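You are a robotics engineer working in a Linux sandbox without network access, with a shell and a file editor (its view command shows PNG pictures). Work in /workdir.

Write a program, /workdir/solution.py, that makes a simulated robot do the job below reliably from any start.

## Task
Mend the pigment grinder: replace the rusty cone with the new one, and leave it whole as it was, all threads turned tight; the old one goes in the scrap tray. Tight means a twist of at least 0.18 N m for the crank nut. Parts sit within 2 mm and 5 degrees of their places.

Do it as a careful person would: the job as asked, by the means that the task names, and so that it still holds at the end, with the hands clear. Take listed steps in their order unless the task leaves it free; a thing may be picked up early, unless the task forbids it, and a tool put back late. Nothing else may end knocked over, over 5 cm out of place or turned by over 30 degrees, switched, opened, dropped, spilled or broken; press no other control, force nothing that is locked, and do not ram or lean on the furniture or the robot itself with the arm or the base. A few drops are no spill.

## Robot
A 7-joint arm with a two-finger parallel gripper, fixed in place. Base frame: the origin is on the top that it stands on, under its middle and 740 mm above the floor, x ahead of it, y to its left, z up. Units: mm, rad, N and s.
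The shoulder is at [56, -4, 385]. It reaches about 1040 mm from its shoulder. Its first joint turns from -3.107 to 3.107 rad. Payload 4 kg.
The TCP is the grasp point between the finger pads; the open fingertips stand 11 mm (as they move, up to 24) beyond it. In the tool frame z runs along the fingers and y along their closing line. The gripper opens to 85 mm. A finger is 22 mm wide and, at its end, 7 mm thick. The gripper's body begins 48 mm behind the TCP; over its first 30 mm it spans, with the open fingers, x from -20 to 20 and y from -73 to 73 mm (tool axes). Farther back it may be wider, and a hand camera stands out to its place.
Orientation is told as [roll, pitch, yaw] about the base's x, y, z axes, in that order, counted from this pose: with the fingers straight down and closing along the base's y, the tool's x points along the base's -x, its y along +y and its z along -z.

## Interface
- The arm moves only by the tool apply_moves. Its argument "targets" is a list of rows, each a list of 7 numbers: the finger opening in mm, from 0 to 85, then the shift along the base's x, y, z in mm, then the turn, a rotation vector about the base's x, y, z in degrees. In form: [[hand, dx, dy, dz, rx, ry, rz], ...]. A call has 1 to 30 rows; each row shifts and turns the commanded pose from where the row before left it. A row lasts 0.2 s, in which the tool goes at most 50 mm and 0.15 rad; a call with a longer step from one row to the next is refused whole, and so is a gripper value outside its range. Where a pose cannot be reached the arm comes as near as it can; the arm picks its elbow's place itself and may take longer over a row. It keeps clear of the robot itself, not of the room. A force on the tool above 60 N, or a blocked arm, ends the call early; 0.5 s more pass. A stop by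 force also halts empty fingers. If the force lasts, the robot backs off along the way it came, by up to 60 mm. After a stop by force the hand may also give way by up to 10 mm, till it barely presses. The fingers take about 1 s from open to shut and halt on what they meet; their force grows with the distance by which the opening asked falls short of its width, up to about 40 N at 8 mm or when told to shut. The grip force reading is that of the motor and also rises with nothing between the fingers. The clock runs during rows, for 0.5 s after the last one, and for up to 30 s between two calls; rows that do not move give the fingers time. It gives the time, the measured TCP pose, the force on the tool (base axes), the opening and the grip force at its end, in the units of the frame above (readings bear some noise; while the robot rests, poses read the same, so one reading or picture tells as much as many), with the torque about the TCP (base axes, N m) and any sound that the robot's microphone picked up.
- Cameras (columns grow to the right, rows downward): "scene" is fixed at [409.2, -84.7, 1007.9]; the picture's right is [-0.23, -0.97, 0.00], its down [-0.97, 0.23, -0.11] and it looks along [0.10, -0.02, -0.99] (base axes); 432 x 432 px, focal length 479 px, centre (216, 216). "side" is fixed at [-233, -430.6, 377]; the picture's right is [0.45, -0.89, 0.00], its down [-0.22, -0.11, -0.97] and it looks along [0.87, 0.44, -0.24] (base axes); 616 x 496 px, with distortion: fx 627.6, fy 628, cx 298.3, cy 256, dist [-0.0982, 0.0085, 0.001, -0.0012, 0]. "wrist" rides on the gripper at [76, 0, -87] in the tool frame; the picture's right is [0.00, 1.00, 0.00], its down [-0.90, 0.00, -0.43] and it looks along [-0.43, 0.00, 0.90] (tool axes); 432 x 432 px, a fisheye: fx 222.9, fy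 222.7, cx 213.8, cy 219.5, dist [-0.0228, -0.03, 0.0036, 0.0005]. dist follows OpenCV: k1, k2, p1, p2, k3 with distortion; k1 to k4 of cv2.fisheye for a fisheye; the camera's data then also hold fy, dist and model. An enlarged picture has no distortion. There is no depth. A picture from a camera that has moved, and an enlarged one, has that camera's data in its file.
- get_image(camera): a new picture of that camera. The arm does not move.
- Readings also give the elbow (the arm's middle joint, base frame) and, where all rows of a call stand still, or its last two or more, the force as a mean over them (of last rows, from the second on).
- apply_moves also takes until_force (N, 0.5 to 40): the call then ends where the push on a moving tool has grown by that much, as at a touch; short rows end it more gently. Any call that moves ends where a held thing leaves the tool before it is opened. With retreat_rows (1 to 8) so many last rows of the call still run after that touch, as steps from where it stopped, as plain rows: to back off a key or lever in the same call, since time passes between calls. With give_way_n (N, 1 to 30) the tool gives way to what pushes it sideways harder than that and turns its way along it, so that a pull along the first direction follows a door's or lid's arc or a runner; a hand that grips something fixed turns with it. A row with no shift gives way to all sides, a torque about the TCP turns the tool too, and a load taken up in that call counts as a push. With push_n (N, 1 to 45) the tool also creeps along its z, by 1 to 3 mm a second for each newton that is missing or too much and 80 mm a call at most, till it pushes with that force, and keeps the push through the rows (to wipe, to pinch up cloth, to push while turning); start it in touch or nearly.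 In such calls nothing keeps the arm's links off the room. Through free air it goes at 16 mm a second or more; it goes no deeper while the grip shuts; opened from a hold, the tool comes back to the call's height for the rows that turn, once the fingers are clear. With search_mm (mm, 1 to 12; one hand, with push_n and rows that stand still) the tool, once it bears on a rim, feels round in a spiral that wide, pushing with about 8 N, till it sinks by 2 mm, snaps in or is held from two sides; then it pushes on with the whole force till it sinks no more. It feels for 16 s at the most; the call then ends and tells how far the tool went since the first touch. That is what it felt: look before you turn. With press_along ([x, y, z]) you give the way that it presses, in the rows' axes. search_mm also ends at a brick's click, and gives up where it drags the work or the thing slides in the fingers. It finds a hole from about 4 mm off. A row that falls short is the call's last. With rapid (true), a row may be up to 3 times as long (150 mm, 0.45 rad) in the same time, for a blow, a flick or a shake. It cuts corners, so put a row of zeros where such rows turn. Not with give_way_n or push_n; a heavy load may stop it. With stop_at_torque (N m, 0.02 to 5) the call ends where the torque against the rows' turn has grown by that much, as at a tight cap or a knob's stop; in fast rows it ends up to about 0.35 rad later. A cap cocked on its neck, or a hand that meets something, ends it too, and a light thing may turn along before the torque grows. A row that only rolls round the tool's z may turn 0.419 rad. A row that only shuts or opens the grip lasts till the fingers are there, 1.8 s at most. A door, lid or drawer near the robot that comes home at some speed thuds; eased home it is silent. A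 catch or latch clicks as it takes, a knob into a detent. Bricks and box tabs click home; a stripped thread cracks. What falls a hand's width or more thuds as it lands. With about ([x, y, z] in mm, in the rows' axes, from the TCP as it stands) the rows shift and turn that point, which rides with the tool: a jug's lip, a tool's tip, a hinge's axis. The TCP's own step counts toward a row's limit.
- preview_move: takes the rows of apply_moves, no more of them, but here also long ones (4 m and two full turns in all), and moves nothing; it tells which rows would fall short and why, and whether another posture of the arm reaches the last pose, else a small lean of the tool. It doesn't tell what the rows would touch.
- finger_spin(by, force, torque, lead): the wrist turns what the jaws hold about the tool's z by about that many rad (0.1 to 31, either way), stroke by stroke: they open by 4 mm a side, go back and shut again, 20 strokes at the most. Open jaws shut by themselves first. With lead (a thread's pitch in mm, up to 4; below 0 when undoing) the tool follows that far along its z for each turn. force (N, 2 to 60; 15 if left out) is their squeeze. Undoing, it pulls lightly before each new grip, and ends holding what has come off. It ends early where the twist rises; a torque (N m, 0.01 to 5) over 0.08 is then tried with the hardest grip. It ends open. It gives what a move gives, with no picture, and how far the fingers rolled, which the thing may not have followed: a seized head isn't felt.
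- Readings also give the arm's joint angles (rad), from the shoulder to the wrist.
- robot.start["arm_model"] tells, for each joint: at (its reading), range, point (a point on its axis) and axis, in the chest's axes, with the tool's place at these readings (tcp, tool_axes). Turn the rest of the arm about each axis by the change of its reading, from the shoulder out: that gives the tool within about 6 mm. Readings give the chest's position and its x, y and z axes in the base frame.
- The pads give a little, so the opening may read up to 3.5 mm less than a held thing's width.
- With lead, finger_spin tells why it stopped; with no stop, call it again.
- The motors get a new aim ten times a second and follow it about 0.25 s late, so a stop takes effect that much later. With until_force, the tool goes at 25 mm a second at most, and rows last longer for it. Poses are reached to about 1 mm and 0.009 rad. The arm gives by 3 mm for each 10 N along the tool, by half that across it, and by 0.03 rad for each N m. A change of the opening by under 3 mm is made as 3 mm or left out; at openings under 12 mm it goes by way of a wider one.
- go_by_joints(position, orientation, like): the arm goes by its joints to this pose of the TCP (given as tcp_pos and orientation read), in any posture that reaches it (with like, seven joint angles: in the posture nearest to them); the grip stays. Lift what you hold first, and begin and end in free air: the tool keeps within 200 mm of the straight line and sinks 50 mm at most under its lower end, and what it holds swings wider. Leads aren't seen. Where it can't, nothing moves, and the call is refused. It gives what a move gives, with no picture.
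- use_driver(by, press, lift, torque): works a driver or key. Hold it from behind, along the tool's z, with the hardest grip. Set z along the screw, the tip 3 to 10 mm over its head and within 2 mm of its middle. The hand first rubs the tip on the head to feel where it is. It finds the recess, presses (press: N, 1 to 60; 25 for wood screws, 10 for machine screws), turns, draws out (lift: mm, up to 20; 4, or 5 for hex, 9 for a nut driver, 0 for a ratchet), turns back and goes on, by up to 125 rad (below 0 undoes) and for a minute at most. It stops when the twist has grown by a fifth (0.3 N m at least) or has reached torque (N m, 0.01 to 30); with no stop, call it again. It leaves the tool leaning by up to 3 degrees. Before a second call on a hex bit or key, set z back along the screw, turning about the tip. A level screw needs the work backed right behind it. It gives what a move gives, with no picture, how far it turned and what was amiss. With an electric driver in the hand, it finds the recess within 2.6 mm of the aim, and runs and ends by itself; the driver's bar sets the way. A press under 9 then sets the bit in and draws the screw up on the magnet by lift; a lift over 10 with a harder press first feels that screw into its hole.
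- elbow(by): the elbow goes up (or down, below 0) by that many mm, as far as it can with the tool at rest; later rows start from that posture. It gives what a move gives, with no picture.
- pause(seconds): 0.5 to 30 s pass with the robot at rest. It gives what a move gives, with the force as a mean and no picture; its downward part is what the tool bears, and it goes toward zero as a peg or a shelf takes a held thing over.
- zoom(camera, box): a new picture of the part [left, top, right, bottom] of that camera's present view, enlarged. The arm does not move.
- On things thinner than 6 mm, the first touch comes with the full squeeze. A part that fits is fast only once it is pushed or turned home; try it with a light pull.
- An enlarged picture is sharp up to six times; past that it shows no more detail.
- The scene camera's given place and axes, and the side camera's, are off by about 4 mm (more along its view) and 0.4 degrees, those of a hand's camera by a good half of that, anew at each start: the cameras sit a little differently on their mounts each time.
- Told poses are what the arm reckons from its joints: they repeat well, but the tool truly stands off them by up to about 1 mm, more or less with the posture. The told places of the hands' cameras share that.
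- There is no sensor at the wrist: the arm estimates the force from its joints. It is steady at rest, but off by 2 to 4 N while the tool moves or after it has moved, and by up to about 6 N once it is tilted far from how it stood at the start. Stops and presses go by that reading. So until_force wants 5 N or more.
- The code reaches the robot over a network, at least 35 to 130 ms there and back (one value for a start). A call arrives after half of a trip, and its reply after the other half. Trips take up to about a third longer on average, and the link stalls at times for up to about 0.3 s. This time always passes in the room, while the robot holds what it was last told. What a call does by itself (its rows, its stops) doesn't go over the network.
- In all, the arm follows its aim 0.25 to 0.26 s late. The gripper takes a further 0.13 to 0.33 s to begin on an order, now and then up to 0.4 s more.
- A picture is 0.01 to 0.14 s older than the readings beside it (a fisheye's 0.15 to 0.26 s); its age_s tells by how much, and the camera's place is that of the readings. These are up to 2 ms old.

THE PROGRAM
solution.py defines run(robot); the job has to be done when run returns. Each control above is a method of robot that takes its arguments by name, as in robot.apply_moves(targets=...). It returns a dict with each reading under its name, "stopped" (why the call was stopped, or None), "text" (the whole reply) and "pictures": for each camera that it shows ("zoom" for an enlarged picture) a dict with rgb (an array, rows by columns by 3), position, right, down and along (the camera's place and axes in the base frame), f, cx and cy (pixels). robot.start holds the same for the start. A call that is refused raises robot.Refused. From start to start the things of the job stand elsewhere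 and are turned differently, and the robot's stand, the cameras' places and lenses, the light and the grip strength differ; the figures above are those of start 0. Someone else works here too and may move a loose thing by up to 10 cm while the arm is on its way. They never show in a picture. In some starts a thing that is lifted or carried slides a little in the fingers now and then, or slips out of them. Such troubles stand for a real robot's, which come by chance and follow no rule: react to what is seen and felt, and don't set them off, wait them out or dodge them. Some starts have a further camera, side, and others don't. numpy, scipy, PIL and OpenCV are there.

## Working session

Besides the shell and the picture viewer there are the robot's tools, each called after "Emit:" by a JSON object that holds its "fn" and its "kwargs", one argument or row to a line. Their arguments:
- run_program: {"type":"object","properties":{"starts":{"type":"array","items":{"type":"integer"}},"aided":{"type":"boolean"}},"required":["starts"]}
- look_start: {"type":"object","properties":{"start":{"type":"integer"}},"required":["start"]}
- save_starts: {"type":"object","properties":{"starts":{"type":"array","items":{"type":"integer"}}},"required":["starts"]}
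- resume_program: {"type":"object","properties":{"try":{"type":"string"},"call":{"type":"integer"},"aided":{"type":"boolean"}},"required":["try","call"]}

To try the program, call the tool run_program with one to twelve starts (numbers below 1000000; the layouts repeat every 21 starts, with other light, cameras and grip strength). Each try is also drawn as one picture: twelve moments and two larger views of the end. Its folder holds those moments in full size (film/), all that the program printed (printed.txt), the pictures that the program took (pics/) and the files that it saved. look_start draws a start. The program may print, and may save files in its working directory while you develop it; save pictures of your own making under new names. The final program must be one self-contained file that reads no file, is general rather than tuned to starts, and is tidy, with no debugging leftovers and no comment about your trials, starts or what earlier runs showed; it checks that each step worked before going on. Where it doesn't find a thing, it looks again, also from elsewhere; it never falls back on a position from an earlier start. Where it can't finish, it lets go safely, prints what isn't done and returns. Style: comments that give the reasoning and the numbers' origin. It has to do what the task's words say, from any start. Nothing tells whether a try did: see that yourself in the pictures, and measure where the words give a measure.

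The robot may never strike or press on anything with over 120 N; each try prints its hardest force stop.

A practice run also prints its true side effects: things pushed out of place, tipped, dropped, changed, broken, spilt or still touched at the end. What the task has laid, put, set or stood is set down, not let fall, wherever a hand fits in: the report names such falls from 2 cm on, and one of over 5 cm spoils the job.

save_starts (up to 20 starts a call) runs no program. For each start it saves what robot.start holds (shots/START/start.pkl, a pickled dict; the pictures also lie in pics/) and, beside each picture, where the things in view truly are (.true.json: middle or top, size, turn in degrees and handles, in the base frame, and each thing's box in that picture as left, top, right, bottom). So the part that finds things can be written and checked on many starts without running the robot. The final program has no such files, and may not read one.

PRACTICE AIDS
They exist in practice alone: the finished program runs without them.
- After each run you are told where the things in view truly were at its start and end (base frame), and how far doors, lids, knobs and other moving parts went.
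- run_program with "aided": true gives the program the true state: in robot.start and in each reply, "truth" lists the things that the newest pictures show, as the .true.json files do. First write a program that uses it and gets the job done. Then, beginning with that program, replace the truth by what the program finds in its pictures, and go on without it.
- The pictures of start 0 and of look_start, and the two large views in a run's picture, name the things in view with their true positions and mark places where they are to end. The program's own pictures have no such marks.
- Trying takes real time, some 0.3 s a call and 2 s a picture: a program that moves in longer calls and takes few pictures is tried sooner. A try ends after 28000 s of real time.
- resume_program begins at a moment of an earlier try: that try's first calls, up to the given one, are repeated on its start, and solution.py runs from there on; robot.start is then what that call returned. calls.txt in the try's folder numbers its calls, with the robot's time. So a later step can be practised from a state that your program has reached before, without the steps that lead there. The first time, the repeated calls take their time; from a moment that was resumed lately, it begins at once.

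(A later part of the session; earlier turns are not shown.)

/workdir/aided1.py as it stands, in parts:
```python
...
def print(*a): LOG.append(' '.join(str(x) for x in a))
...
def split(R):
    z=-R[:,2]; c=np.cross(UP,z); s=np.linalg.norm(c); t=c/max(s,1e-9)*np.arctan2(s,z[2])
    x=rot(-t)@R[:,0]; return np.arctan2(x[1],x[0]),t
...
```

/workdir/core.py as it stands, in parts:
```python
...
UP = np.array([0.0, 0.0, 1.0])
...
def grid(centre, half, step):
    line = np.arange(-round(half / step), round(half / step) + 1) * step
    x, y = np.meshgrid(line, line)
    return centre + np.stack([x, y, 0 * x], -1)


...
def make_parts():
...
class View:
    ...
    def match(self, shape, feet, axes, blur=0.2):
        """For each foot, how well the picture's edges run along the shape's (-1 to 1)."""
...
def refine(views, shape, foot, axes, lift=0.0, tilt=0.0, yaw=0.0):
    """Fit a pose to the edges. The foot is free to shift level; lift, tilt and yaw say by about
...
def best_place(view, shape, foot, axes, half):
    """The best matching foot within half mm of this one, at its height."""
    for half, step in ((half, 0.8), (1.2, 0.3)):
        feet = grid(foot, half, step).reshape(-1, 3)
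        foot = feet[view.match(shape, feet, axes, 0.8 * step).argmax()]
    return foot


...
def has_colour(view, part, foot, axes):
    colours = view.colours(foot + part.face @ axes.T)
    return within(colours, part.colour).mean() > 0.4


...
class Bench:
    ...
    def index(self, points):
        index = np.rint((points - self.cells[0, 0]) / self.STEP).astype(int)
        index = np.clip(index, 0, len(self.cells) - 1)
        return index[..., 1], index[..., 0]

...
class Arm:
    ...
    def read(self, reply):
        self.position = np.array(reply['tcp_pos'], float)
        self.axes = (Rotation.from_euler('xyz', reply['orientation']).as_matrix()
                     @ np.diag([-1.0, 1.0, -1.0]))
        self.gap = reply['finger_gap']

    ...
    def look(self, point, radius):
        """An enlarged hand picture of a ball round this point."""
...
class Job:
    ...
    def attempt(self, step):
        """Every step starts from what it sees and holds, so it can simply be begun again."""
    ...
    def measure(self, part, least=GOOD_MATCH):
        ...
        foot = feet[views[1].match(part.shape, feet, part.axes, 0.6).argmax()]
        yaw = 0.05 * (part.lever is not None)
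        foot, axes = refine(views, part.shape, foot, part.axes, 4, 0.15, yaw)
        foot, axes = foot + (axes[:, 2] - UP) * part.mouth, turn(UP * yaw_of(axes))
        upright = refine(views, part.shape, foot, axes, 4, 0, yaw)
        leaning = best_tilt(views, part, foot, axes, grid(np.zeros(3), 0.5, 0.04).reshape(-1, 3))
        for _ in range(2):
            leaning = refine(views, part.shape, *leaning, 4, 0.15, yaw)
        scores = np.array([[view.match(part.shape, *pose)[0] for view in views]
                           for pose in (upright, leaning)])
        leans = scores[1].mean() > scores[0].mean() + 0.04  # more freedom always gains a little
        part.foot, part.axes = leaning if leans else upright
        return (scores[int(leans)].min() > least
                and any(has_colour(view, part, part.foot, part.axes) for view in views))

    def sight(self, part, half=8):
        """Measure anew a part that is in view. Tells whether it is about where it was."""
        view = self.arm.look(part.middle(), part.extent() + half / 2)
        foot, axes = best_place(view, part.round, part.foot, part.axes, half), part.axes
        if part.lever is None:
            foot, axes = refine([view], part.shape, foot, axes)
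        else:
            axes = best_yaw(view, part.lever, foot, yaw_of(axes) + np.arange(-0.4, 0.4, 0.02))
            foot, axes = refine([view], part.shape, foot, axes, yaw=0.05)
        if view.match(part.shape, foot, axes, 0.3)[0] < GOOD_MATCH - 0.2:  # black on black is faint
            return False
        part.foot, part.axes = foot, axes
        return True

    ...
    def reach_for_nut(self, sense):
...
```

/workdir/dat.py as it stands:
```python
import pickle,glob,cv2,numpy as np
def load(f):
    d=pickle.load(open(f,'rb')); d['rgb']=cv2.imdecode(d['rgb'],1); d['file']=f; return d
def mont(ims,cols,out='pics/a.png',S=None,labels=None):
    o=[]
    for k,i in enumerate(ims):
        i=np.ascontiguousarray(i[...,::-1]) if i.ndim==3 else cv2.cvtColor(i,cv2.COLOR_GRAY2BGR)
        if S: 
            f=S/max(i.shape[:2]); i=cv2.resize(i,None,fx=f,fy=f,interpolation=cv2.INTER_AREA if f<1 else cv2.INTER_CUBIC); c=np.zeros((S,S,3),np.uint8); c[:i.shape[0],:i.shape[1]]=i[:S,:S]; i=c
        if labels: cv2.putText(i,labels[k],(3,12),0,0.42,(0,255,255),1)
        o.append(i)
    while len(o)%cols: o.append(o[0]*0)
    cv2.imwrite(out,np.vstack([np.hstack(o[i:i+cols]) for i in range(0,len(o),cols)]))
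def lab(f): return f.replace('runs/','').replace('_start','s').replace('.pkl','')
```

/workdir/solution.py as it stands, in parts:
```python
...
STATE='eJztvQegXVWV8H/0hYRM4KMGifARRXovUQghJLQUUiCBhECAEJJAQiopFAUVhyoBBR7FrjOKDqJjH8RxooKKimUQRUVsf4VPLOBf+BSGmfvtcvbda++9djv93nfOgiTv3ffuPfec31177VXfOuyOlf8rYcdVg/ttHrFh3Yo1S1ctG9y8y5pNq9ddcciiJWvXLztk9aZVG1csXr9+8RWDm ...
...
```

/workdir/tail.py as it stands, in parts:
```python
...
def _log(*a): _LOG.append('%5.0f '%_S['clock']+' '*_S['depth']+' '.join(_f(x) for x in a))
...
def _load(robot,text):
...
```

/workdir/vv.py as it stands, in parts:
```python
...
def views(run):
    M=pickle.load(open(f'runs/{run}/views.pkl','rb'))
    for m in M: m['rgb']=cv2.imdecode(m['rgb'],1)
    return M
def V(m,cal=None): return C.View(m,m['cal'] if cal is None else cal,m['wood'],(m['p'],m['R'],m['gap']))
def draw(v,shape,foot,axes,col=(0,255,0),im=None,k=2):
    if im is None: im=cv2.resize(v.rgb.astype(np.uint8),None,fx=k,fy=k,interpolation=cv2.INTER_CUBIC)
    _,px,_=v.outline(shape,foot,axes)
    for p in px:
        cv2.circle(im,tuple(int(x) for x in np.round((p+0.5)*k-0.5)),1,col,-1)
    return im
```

Emit:
{"fn": "resume_program", "kwargs": {
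  "try": "022_start54",
  "call": 373,
  "aided": true
}}

```text
start 54: the program ran to its end; ended at 710 s after 80 calls; force stops 0; side effects: hm nut is still touched; picture: runs/024_start54/film.png
truly, at the start (base frame, mm): pigment grinder middle [224.0, 481.0, 65.0], turned 135.0 degrees; new cone middle [177.0, 274.0, 23.0], turned -125.0 degrees; grinder hopper middle [224.0, 481.0, 68.0], turned 135.0 degrees; hopper cover middle [224.0, 481.0, 95.0], turned 135.0 degrees; grinder crank middle [203.0, 502.0, 121.0], turned 135.0 degrees; crank nut middle [224.0, 481.0, 128.0], turned 135.0 degrees; scrap top [154.0, 738.0, 4.0], turned 79.0 degrees; grinder leaflet middle [-31.0, 450.0, 133.0], turned 89.0 degrees; scrap tray middle [154.0, 738.0, 13.0], turned 79.0 degrees; spares board middle [136.0, 227.0, 9.0], turned 95.0 degrees; letter r block middle [282.0, 200.0, 12.0], turned 76.0 degrees
truly, at the end (base frame, mm): pigment grinder middle [224.0, 481.0, 65.0], turned 135.0 degrees; grinder hopper middle [224.0, 481.0, 68.0], turned 135.0 degrees; hopper cover middle [224.0, 481.0, 95.0], turned 138.0 degrees; grinder crank middle [204.0, 502.0, 121.0], turned 133.0 degrees; crank nut middle [224.0, 481.0, 128.0], turned -98.0 degrees; rusty cone middle [154.0, 734.0, 21.0], turned 150.0 degrees; scrap top [154.0, 738.0, 4.0], turned 79.0 degrees; grinder leaflet middle [-31.0, 450.0, 133.0], turned 89.0 degrees; scrap tray middle [154.0, 738.0, 13.0], turned 79.0 degrees; spares board middle [136.0, 227.0, 9.0], turned 95.0 degrees; letter r block middle [282.0, 200.0, 12.0], turned 76.0 degrees; white flat box right back ear middle [185.0, 499.0, -168.0], turned to 0.0 degrees (shut 90.0, open 0.0); white flat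 box right side middle [185.0, 397.0, -168.0], turned to 0.0 degrees (shut 90.0, open 0.0); white flat box right lid wing middle [174.0, 600.0, -168.0], turned to 0.0 degrees (shut 90.0, open 0.0); white flat box back wall middle [70.0, 500.0, -168.0], turned to -0.0 degrees (shut 90.0, open 0.0); white flat box middle [70.0, 397.0, -168.0], turned 0.0 degrees
truly, parts that move: white flat box right back ear turns from 90 (shut) to 0 (open) degrees: 0 at the start, 0 to 0 on the way, 0 at the end; white flat box right side turns from 90 (shut) to 0 (open) degrees: 0 at the start, 0 to 0 on the way, 0 at the end; white flat box right lid wing turns from 90 (shut) to 0 (open) degrees: 0 at the start, 0 to 0 on the way, 0 at the end; white flat box back wall turns from 90 (shut) to 0 (open) degrees: -0 at the start, -0 to -0 on the way, -0 at the end
t0 -0.01 -130.0 48.391594458449894 [28.1, 29.2, -0.539]
-0.09 nut 1 hand 1.3 aim 1.0 gap 28.1 grip 30 q -0.525
0.04 nut 1 hand 2.2 aim 2.2 gap 28.1 grip 30 q -0.517
-0.02 nut 1 hand 3.6 aim 3.3 gap 28.1 grip 30 q -0.494
-0.07 nut 1 hand 4.6 aim 4.5 gap 28.1 grip 30 q -0.480
0.01 nut 1 hand 5.7 aim 5.6 gap 28.1 grip 30 q -0.468
0.05 nut 2 hand 7.1 aim 6.8 gap 28.1 grip 30 q -0.447
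0.08 nut 2 hand 8.2 aim 7.9 gap 28.1 grip 30 q -0.435
0.10 nut 2 hand 9.5 aim 9.1 gap 27.7 grip 30 q -0.414
0.08 nut 2 hand 10.6 aim 10.2 gap 27.7 grip 30 q -0.401
-0.10 nut 2 hand 11.7 aim 11.4 gap 27.7 grip 30 q -0.382
0.00 nut 2 hand 12.8 aim 12.5 gap 27.7 grip 30 q -0.370
0.08 nut 2 hand 14.0 aim 13.6 gap 27.7 grip 29 q -0.356
-0.04 nut 2 hand 15.2 aim 14.8 gap 27.3 grip 30 q -0.332
-0.33 nut 2 hand 16.4 aim 15.9 gap 27.3 grip 30 q -0.318
-0.11 nut 3 hand 19.6 aim 19.4 gap 27.3 grip 30 q -0.278
-0.13 nut 5 hand 22.9 aim 22.8 gap 27.3 grip 30 q -0.232
-0.06 nut 8 hand 26.2 aim 26.3 gap 27.3 grip 30 q -0.187
-0.16 nut 12 hand 30.0 aim 29.7 gap 27.3 grip 30 q -0.134
-0.05 nut 15 hand 33.4 aim 33.1 gap 27.3 grip 30 q -0.087
0.08 nut 19 hand 36.8 aim 36.6 gap 27.3 grip 30 q -0.040
0.15 nut 22 hand 40.2 aim 40.0 gap 27.3 grip 30 q 0.007
-0.13 nut 25 hand 43.5 aim 43.4 gap 27.3 grip 30 q 0.054
-0.01 nut 29 hand 46.9 aim 46.9 gap 27.3 grip 30 q 0.101
-0.15 nut 32 hand 50.5 aim 50.3 gap 27.3 grip 29 q 0.150
mishaps: []
```

```bash
cd /workdir; ls runs/022_start54/ | tr '\n' ' '; cat > mkx.py <<'E'
import sys
run,k,x=sys.argv[1:4]
import glob
f=glob.glob(f'runs/{run}/state_{k}_call*.txt')[0]
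open('solution.py','w').write(open('core.py').read()+open('tail.py').read()+"STATE='%s'\n"%open(f).read()+open(x).read())
print(f)
E
cat > x_brk2.py <<'E'
def _run(robot):
    j=_load(robot,STATE); a=j.arm; n=j.nut
    j.reach_for_nut(0.2)
    def rd():
        a.look(j.spindle+125*UP,60); return [_T[k]['yaw'] for k in ('crank nut','grinder crank','pigment grinder')]
    print(rd())
    for by,tq in SEQ:
        r=robot._r.finger_spin(by=by,force=30,torque=tq,lead=1.25*np.sign(by)); a.read(r)
        print(by,tq,rd(),r['fingers rolled'],r['text'].split('stopped:')[-1][:90].replace('\n',' '))
SEQ=[(-0.6,t) for t in (0.1,0.14,0.18,0.18,0.22,0.26,0.3,0.35,0.4)]+[(2,t) for t in (0.1,0.15,0.2,0.25,0.3,0.4,0.5,0.6,0.8,1.0)]
E
python mkx.py 022_start54 11 x_brk2.py; python -c "import solution"
```

```text
calls.txt film film.png log.txt pics printed.txt solution.py state_0_call0.txt state_10_call299.txt state_11_call373.txt state_1_call34.txt state_2_call106.txt state_3_call128.txt state_4_call150.txt state_5_call172.txt state_6_call198.txt state_7_call222.txt state_8_call251.txt state_9_call275.txt views.pkl runs/022_start54/state_11_call373.txt
```

Emit:
{"fn": "resume_program", "kwargs": {
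  "try": "022_start54",
  "call": 373,
  "aided": true
}}

```text
start 54: the program ran to its end; ended at 902 s after 43 calls; force stops 0; side effects: none; picture: runs/025_start54/film.png
truly, at the start (base frame, mm): pigment grinder middle [224.0, 481.0, 65.0], turned 135.0 degrees; new cone middle [177.0, 274.0, 23.0], turned -125.0 degrees; grinder hopper middle [224.0, 481.0, 68.0], turned 135.0 degrees; hopper cover middle [224.0, 481.0, 95.0], turned 135.0 degrees; grinder crank middle [203.0, 502.0, 121.0], turned 135.0 degrees; crank nut middle [224.0, 481.0, 128.0], turned 135.0 degrees; scrap top [154.0, 738.0, 4.0], turned 79.0 degrees; grinder leaflet middle [-31.0, 450.0, 133.0], turned 89.0 degrees; scrap tray middle [154.0, 738.0, 13.0], turned 79.0 degrees; spares board middle [136.0, 227.0, 9.0], turned 95.0 degrees; letter r block middle [282.0, 200.0, 12.0], turned 76.0 degrees
truly, at the end (base frame, mm): pigment grinder middle [224.0, 481.0, 65.0], turned 135.0 degrees; grinder hopper middle [224.0, 481.0, 68.0], turned 135.0 degrees; hopper cover middle [224.0, 481.0, 95.0], turned 138.0 degrees; grinder crank middle [204.0, 503.0, 121.0], turned 133.0 degrees; crank nut middle [224.0, 481.0, 128.0], turned -134.0 degrees; rusty cone middle [154.0, 734.0, 21.0], turned 150.0 degrees; scrap top [154.0, 738.0, 4.0], turned 79.0 degrees; grinder leaflet middle [-31.0, 450.0, 133.0], turned 89.0 degrees; scrap tray middle [154.0, 738.0, 13.0], turned 79.0 degrees; spares board middle [136.0, 227.0, 9.0], turned 95.0 degrees; letter r block middle [282.0, 200.0, 12.0], turned 76.0 degrees; white flat box right back ear middle [185.0, 499.0, -168.0], turned to 0.0 degrees (shut 90.0, open 0.0); white flat box right side middle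 [185.0, 397.0, -168.0], turned to 0.0 degrees (shut 90.0, open 0.0); white flat box right lid wing middle [174.0, 600.0, -168.0], turned to 0.0 degrees (shut 90.0, open 0.0); white flat box back wall middle [70.0, 500.0, -168.0], turned to -0.0 degrees (shut 90.0, open 0.0); white flat box middle [70.0, 397.0, -168.0], turned 0.0 degrees
truly, parts that move: white flat box right back ear turns from 90 (shut) to 0 (open) degrees: 0 at the start, 0 to 0 on the way, 0 at the end; white flat box right side turns from 90 (shut) to 0 (open) degrees: 0 at the start, 0 to 0 on the way, 0 at the end; white flat box right lid wing turns from 90 (shut) to 0 (open) degrees: 0 at the start, 0 to 0 on the way, 0 at the end; white flat box back wall turns from 90 (shut) to 0 (open) degrees: -0 at the start, -0 to -0 on the way, -0 at the end
[-130.0, 133.0, 135.0]
-0.6 0.1 [-130.0, 133.0, 135.0] 0.0  the twist at the wrist rose to the torque asked for
-0.6 0.14 [-130.0, 133.0, 135.0] -0.017  the twist at the wrist rose to the torque asked for
-0.6 0.18 [-129.0, 133.0, 135.0] -0.262  the twist at the wrist rose to the torque asked for
-0.6 0.18 [-126.0, 133.0, 135.0] -0.017  the twist at the wrist rose to the torque asked for
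-0.6 0.22 [-125.0, 133.0, 135.0] -0.017  the twist at the wrist rose to the torque asked for
-0.6 0.26 [-92.0, 133.0, 135.0] -0.593 clock: 697.7 tcp_pos: [224.0, 482.0, 149.0] orientation: [0.002, -0.005, -1.348] force: [-
-0.6 0.3 [-58.0, 133.0, 135.0] -0.593 clock: 703.9 tcp_pos: [224.5, 481.8, 149.1] orientation: [0.0, -0.004, -0.749] force: [-0.
-0.6 0.35 [-23.0, 133.0, 135.0] -0.593 clock: 710.1 tcp_pos: [224.1, 481.4, 149.2] orientation: [-0.003, -0.002, -0.147] force: [
-0.6 0.4 [12.0, 133.0, 135.0] -0.593 clock: 716.4 tcp_pos: [224.2, 481.5, 149.3] orientation: [-0.004, 0.003, 0.458] force: [-0
2 0.1 [-103.0, 133.0, 135.0] 1.466  the twist at the wrist rose to the torque asked for
2 0.15 [-112.0, 133.0, 135.0] 0.035  the twist at the wrist rose to the torque asked for
2 0.2 [-116.0, 133.0, 135.0] 0.035  the twist at the wrist rose to the torque asked for
2 0.25 [-121.0, 133.0, 135.0] 0.035  the twist at the wrist rose to the torque asked for
2 0.3 [-130.0, 133.0, 135.0] 0.017  the twist at the wrist rose to the torque asked for
2 0.4 [-131.0, 133.0, 135.0] 2.007 clock: 794.2 tcp_pos: [223.7, 481.9, 148.3] orientation: [-0.004, -0.004, 2.25] force: [-1
2 0.5 [-132.0, 133.0, 135.0] 1.78  the twist at the wrist rose to the torque asked for
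2 0.6 [-133.0, 133.0, 135.0] 2.007 clock: 851.7 tcp_pos: [223.9, 481.7, 149.2] orientation: [-0.003, -0.003, 1.677] force: [0
2 0.8 [-134.0, 133.0, 135.0] 2.007 clock: 877.3 tcp_pos: [223.7, 482.6, 149.0] orientation: [-0.009, -0.005, 1.808] force: [0
2 1.0 [-134.0, 133.0, 135.0] 2.007 clock: 901.4 tcp_pos: [223.7, 481.7, 149.9] orientation: [-0.009, -0.008, 1.953] force: [-
mishaps: []
```

```bash
cd /workdir; cat vv.py; cat q5.py; grep -n -B2 -A6 "can't be made" runs/022_start42/log.txt | cut -c1-200
```

```text
import pickle,cv2,numpy as np,importlib
import core as C
from dat import mont
def views(run):
    M=pickle.load(open(f'runs/{run}/views.pkl','rb'))
    for m in M: m['rgb']=cv2.imdecode(m['rgb'],1)
    return M
def V(m,cal=None): return C.View(m,m['cal'] if cal is None else cal,m['wood'],(m['p'],m['R'],m['gap']))
def draw(v,shape,foot,axes,col=(0,255,0),im=None,k=2):
    if im is None: im=cv2.resize(v.rgb.astype(np.uint8),None,fx=k,fy=k,interpolation=cv2.INTER_CUBIC)
    _,px,_=v.outline(shape,foot,axes)
    for p in px:
        cv2.circle(im,tuple(int(x) for x in np.round((p+0.5)*k-0.5)),1,col,-1)
    return im
from vv import *
import glob
P=C.make_parts(); nut=P[5]
for run in sorted(glob.glob('runs/02[12]_*')):
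    M=[m for m in views(run[5:]) if m['tag'].startswith('measure.inspect')][:2]
    if not M: continue
    vs=[V(m) for m in M]; f,a=C.refine(vs,nut.shape,C.best_place(vs[0],nut.shape,M[0]['spindle']+120*C.UP,C.UPRIGHT,3),C.UPRIGHT,4)
    sc=[v.match(nut.shape,f,a)[0] for v in vs]; w=[C.within(v.colours(f+nut.face),nut.colour).mean() for v in vs]
    print(run[-2:],'%.1f %.2f %.2f'%(f[2],*sc),*(['COL']+[np.round(np.median(v.colours(f+nut.face),0),2) for v in vs] if min(w)<0.6 else []),end=' | ')
177-  595  tighten (0.02 True) ((120.00 82.00) (106.00 -13.00) (0.00 -11.00)) (-11.00 -11.00 -11.00)
178-  602  measure nut False v90 0.44 [435.1 -19.7 119.4] R(0.0,0.0,y-0.0) err[0.1 0.3 -0.6] ttilt 0 tyaw 82.0
179:  602  !! Mishap the nut can't be made out
180-  602 > screw_on
181-  610  sight_grinder True v91 0.62 0.45 [435.4 -19.5 0.0] err[0.4 0.5 -0.0]
182-  612  .c374 7 until_f=12 (435.70 -20.00 148.70) F (0.60 0.10 1.00) tz 0.05 gap 52.40 
183-  626  .c375 0 by=6.283185307179586 force=30 torque=0.3 lead=1.25 (435.60 -19.60 148.70) F (1.10 0.40 0.40) tz 0.00 gap 42.50 fingers rolled: 0.035 | strokes: 2 | stopped: the twist at the wrist r
184-  626  tighten (0.04 True) ((120.00 81.00) (106.00 -13.00) (0.00 -11.00)) (-11.00 -11.00 -11.00)
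185-  638  .c376 0 by=6.283185307179586 force=30 torque=0.3 lead=1.25 (435.60 -19.70 148.60) F (-1.20 -0.50 0.70) tz -0.01 gap 41.10 fingers rolled: 0.017 | strokes: 2 | stopped: the twist at the wris
```

```bash
cd /workdir; cat > q6.py <<'E'
from vv import *
P=C.make_parts(); nut=P[5]; ims=[]
for run in ('022_start42','021_start32','021_start40'):
    M=[m for m in views(run) if m['tag'].startswith('measure.inspect')][:2]
    vs=[V(m) for m in M]; f,a=C.refine(vs[:1],nut.shape,C.best_place(vs[0],nut.shape,M[0]['spindle']+120*C.UP,C.UPRIGHT,3),C.UPRIGHT,0)
    for v,m in zip(vs,M):
        g=C.best_place(v,nut.shape,f,a,4); print(run,m['age_s'] if 'age_s' in m else None,m['p'].round(1),v.match(nut.shape,f,a).round(2),(g-f).round(1),v.match(nut.shape,g,a).round(2))
        ims.append(draw(v,nut.shape,f,a,k=1))
im=np.vstack([np.hstack(ims[0::2]),np.hstack(ims[1::2])]); cv2.imwrite('pics/q6.png',im[...,::-1])
E
python q6.py
```

```text
022_start42 0.166 [437.5  14.9 250.4] [0.81] [0. 0. 0.] [0.81]
022_start42 0.162 [433.8 -55.2 250.2] [0.26] [0.8 0.  0. ] [0.78]
021_start32 0.206 [310.4 257.1 250.1] [0.84] [0. 0. 0.] [0.84]
021_start32 0.188 [355.5 202.7 249.9] [0.34] [-0.5 -0.6  0. ] [0.78]
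021_start40 0.237 [199.7 498.7 249.8] [0.83] [0. 0. 0.] [0.83]
021_start40 0.254 [265.5 475.4 250. ] [0.37] [-0.8  0.8  0. ] [0.71]
```

View /workdir/pics/q6.png

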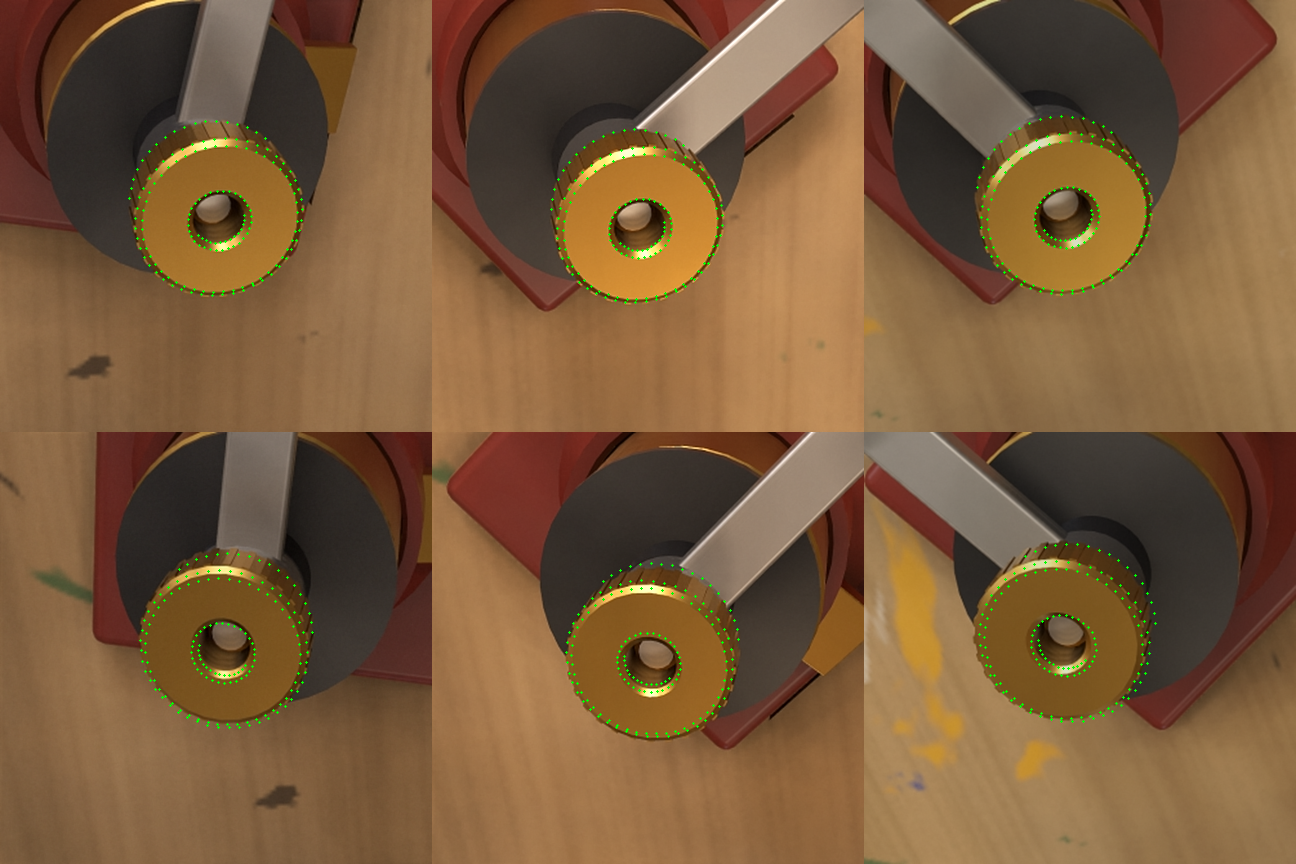

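```bash
cd /workdir; grep -h " measure .* True" runs/02[12]_*/log.txt runs/018_*/log.txt | sed 's/.*err\[\([^]]*\)\].*/\1/' | python -c "
import sys,numpy as np
a=np.array([[float(x) for x in l.split()] for l in sys.stdin if len(l.split())==3]); print(len(a),np.percentile(a[:,2],[0,2,10,50,90,98,100]))"
grep -h " measure .* False" runs/02[12]_*/log.txt runs/018_*/log.txt | cut -c1-170
cp core.py core_v4.py
python - <<'E'
s=open('core.py').read()
old=s[s.index("        scores = np.array([[view.match(part.shape, *pose)[0] for view in views]"):s.index("    def sight(self, part, half=8):")]
new='''        scores = [np.mean([view.match(part.shape, *pose) for view in views]) for pose in (upright, leaning)]
        leans = scores[1] > scores[0] + 0.04  # more freedom always gains a little
        part.foot, part.axes = leaning if leans else upright
        feet = grid(part.foot, 0.9, 0.3)  # each picture shares the arm's error of up to 1 mm
        return (all(view.match(part.shape, feet, part.axes).max() > least for view in views)
                and any(has_colour(view, part, part.foot, part.axes) for view in views))

'''
s=s.replace(old,new)
open('core.py','w').write(s)
E
cat > x_fol.py <<'E'
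def _run(robot):
    j=_load(robot,STATE); a=j.arm
    steps=j.steps()[K0:]
    for k,(name,step) in enumerate(steps):
        if k in SHIFTS:
            d=np.array(SHIFTS[k]+(0,)); j.spindle=j.spindle+d
            for p in j.stack: p.foot=p.foot+d
            _log('SHIFT',d)
        j.attempt(step)
    j.attempt(j.clear_away)
K0=1
SHIFTS={0:(50,-40),1:(-30,-60),3:(15,10),4:(70,0),5:(-40,50),6:(0,-80),8:(20,-20),9:(60,-60)}
E
python mkx.py 022_start54 1 x_fol.py; python -c "import solution"
```

```text
81 [-1.4  -1.06 -0.7   0.3   1.1   1.7   2.1 ]
  599  measure nut False v90 0.50 [332.9 230.1 119.9] R(0.0,0.0,y-0.0) err[-1.1 0.1 -0.1] ttilt 0 tyaw 99.0
   45   measure new cone False v13 0.50 [153.9 233.8 6.7] R(0.0,0.0,y-0.0) err[-0.1 -1.2 -1.3] ttilt 0 tyaw 110.0
  602  measure nut False v90 0.44 [435.1 -19.7 119.4] R(0.0,0.0,y-0.0) err[0.1 0.3 -0.6] ttilt 0 tyaw 82.0
  218   measure crank False v25 0.28 [540.3 -141.6 8.5] R(0.0,0.0,y-26.5) err[-1.6 -6.6 12.5] ttilt 84 tyaw -31.0
  292    measure rusty cone False v46 0.53 [224.9 481.1 47.1] R(0.0,0.0,y-0.0) err[0.9 0.1 1.1] ttilt 0 tyaw 139.0
  314   measure rusty cone False v49 0.10 [215.7 485.9 14.1] R(0.0,0.0,y0.0) err[-8.3 4.9 -31.9] ttilt 0 tyaw 139.0
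  321   measure rusty cone False v51 0.11 [219.1 486.5 13.5] R(0.0,0.0,y0.1) err[-4.9 5.5 -32.5] ttilt 0 tyaw 139.0
  475   measure rusty cone False v65 0.12 [224.2 468.9 -8.4] R(15.6,9.5,y-0.1) err[0.2 -12.1 -54.4] ttilt 0 tyaw 139.0
  481   measure rusty cone False v67 0.09 [220.1 483.0 -2.4] R(0.0,0.0,y0.5) err[-3.9 2.0 -48.4] ttilt 0 tyaw 139.0
runs/022_start54/state_1_call34.txt
```

Emit:
{"fn": "resume_program", "kwargs": {
  "try": "022_start54",
  "call": 34,
  "aided": true
}}

```text
start 54: the program ran to its end; ended at 697 s after 426 calls; force stops 0; side effects: none; picture: runs/026_start54/film.png
truly, at the start (base frame, mm): pigment grinder middle [224.0, 481.0, 65.0], turned 135.0 degrees; new cone middle [177.0, 274.0, 23.0], turned -125.0 degrees; grinder hopper middle [224.0, 481.0, 68.0], turned 135.0 degrees; hopper cover middle [224.0, 481.0, 95.0], turned 135.0 degrees; grinder crank middle [203.0, 502.0, 121.0], turned 135.0 degrees; crank nut middle [224.0, 481.0, 128.0], turned 135.0 degrees; scrap top [154.0, 738.0, 4.0], turned 79.0 degrees; grinder leaflet middle [-31.0, 450.0, 133.0], turned 89.0 degrees; scrap tray middle [154.0, 738.0, 13.0], turned 79.0 degrees; spares board middle [136.0, 227.0, 9.0], turned 95.0 degrees; letter r block middle [282.0, 200.0, 12.0], turned 76.0 degrees
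truly, at the end (base frame, mm): pigment grinder middle [224.0, 481.0, 65.0], turned 135.0 degrees; new cone middle [224.0, 481.0, 63.0], turned -126.0 degrees; grinder hopper middle [225.0, 482.0, 68.0], turned 135.0 degrees; hopper cover middle [224.0, 481.0, 95.0], turned 138.0 degrees; grinder crank middle [204.0, 503.0, 121.0], turned 132.0 degrees; crank nut middle [224.0, 481.0, 128.0], turned -132.0 degrees; rusty cone middle [155.0, 734.0, 21.0], turned 150.0 degrees; scrap top [154.0, 738.0, 4.0], turned 79.0 degrees; grinder leaflet middle [-31.0, 450.0, 133.0], turned 89.0 degrees; letter r block middle [282.0, 200.0, 12.0], turned 76.0 degrees; spares board middle [136.0, 227.0, 9.0], turned 95.0 degrees; scrap tray middle [154.0, 738.0, 13.0], turned 79.0 degrees
truly, parts that move: white flat box right back ear turns from 90 (shut) to 0 (open) degrees: 0 at the start, 0 to 0 on the way, 0 at the end; white flat box right side turns from 90 (shut) to 0 (open) degrees: 0 at the start, 0 to 0 on the way, 0 at the end; white flat box right lid wing turns from 90 (shut) to 0 (open) degrees: 0 at the start, 0 to 0 on the way, 0 at the end; white flat box back wall turns from 90 (shut) to 0 (open) degrees: -0 at the start, -0 to -0 on the way, -0 at the end; white flat box right front ear turns from 90 (shut) to 0 (open) degrees: -0 at the start, -0 to -0 on the way, -0 at the end; white flat box front wall turns from 90 (shut) to 0 (open) degrees: -0 at the start, -0 to -0 on the way, -0 at the end; white flat box wall top turns from 90 (shut) to 0 (open) degrees: -0 at the start, -0 to -0 on the way, -0 at the end; white flat box inner wall turns from 90 (shut) to 0 (open) degrees: -0 at the start, -0 to -0 on the way, -0 at the end
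mishaps: [" Mishap the grinder isn't where it was", " Mishap the grinder isn't where it was", " Mishap the grinder isn't where it was", " Mishap the grinder isn't where it was", " Mishap the grinder isn't where it was", " Mishap the grinder isn't where it was"]
```

```bash
cd /workdir; awk 'length>100{print FILENAME":"FNR": "$0}' core.py; python -m pyflakes core.py 2>&1 | head; cat smoke.py
```

```text
core.py:90:     return np.hstack([np.linspace(start, end, count), np.tile(np.r_[along, np.zeros(6)], (count, 1))])
core.py:318:                 seen.append((view, points[shown], edges, normals[shown], clear, max(0.5, 0.4 * span)))
core.py:435:         self.to_thing = self.distance((self.to_thing > 0) | (length(self.cells - point * FLAT) < radius))
core.py:521:                        *tilt_of(-a[:, 2])] for p, a in ((self.aim, self.aim_axes), (position, axes)))
core.py:528:         for azimuth, radius, height, heading, *tilt in np.linspace(start, start + change, count + 1)[1:]:
core.py:538:         return self.follow([(about + spin @ (self.aim - about) + UP * rise * share, spin @ self.aim_axes)
core.py:560:         half = np.clip(self.lens['f'] * np.arctan(radius / length([x, y, z])), size / 12, size / 2.5)
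core.py:673:         _, axes = refine([view], self.crank.lever, foot, best_yaw(view, self.crank.lever, foot, yaws), yaw=0.05)
core.py:693:             picture = self.robot.zoom(camera='scene', box=[0, 0, size[1], size[0]])['pictures']['zoom']
core.py:726:         foot, _ = refine([view], shape, best_place(view, shape, self.spindle, UPRIGHT, half), UPRIGHT)
core.py:730:             tip, _ = refine([view], SPINDLE_TIP, best_place(view, SPINDLE_TIP, foot, UPRIGHT, 0.8), UPRIGHT)
core.py:760:         for back, height, swing in ((0, 250, 0), (70, 190, 0), (0, 175, 0), (0, 175, 2), (0, 175, -2)):
core.py:765:             feet = [best_place(view, shape, self.spindle + UP * z, UPRIGHT, 8) for z in (-6, -3, 0, 3, 6)]
core.py:810:         if not self.measure(part, GOOD_MATCH - 0.15) or length((part.foot - self.spindle) * FLAT) > 8:
core.py:821:         if part.foot is not None and length(first - self.spindle) < 100 and self.find_on_spindle(part):
core.py:828:                     if self.bench.inset(foot) > -5 and all(length(p.foot - foot) > 20 for p in others):
core.py:850:         feet = foot + np.arange(-12, 12, 0.5)[:, None] * sight  # all look alike in the first picture
core.py:859:         scores = [np.mean([view.match(part.shape, *pose) for view in views]) for pose in (upright, leaning)]
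core.py:888:         if length(foot - part.foot) > 1.2 or view.match(part.shape, foot, axes, 0.3)[0] < GOOD_MATCH:
core.py:925:         gaps = [length((disc - at) * FLAT) - size - radius for disc, size in upper for at, radius in tall]
core.py:926:         gaps += [self.bench.inset(disc) + 55 - size for disc, size in upper]  # the leaflet leans back
core.py:941:         ends = [feet] if part.lever is None else [feet + way(heading) * x for x in (0, KNOB / 2, KNOB)]
core.py:944:             gaps += [bench.clearance(end) - part.radius, self.gap_to_things(end, part) - part.radius]
core.py:1091:         tray = blue_tray(self.look_down(self.tray - way(arm.azimuth(self.tray)) * 10, 170, 230), self.tray, 160)
core.py:1133:                            for shape, foot, axes in ((edge, *arm.carried()), (mouth, self.spindle, UPRIGHT)))
core.py:1144:             arm.follow([(arm.aim, arm.aim_axes)] * 3, push_n=10, search_mm=4, press_along=[0, 0, -1])
core.py:1175:         if part is self.crank and abs(wrap(yaw_of(part.axes) - part.home)) > 0.045:  # half of 5 degrees
python3.13: No module named pyflakes
# offline shape check of the planning code
from vv import *
M=views('012_start10'); 
class A(C.Arm):
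    def __init__(s): s.pivot=np.array([60.,0,0]); s.held=None
j=C.Job.__new__(C.Job); j.arm=A(); j.parts=C.make_parts(); j.rusty,j.new,j.hopper,j.cover,j.crank,j.nut=j.parts
m=M[22]; j.spindle=m['spindle']; j.tray=np.array([470,553.,0]); j.bad_spots=[]; j.kept_free=[]
j.bench=C.Bench([V(M[k]) for k in (8,9,10)],j.spindle); j.stack=[j.rusty,j.hopper,j.cover,j.crank]
for p in j.parts: p.foot,p.axes=m['parts'][p.name]; p.lost=False
if __name__=='__main__':
    for p in j.parts: a,o=j.approach(p); print(p.name,round(np.degrees(C.yaw_of(a))),o,np.round(j.free_spot(p)[0]))
```

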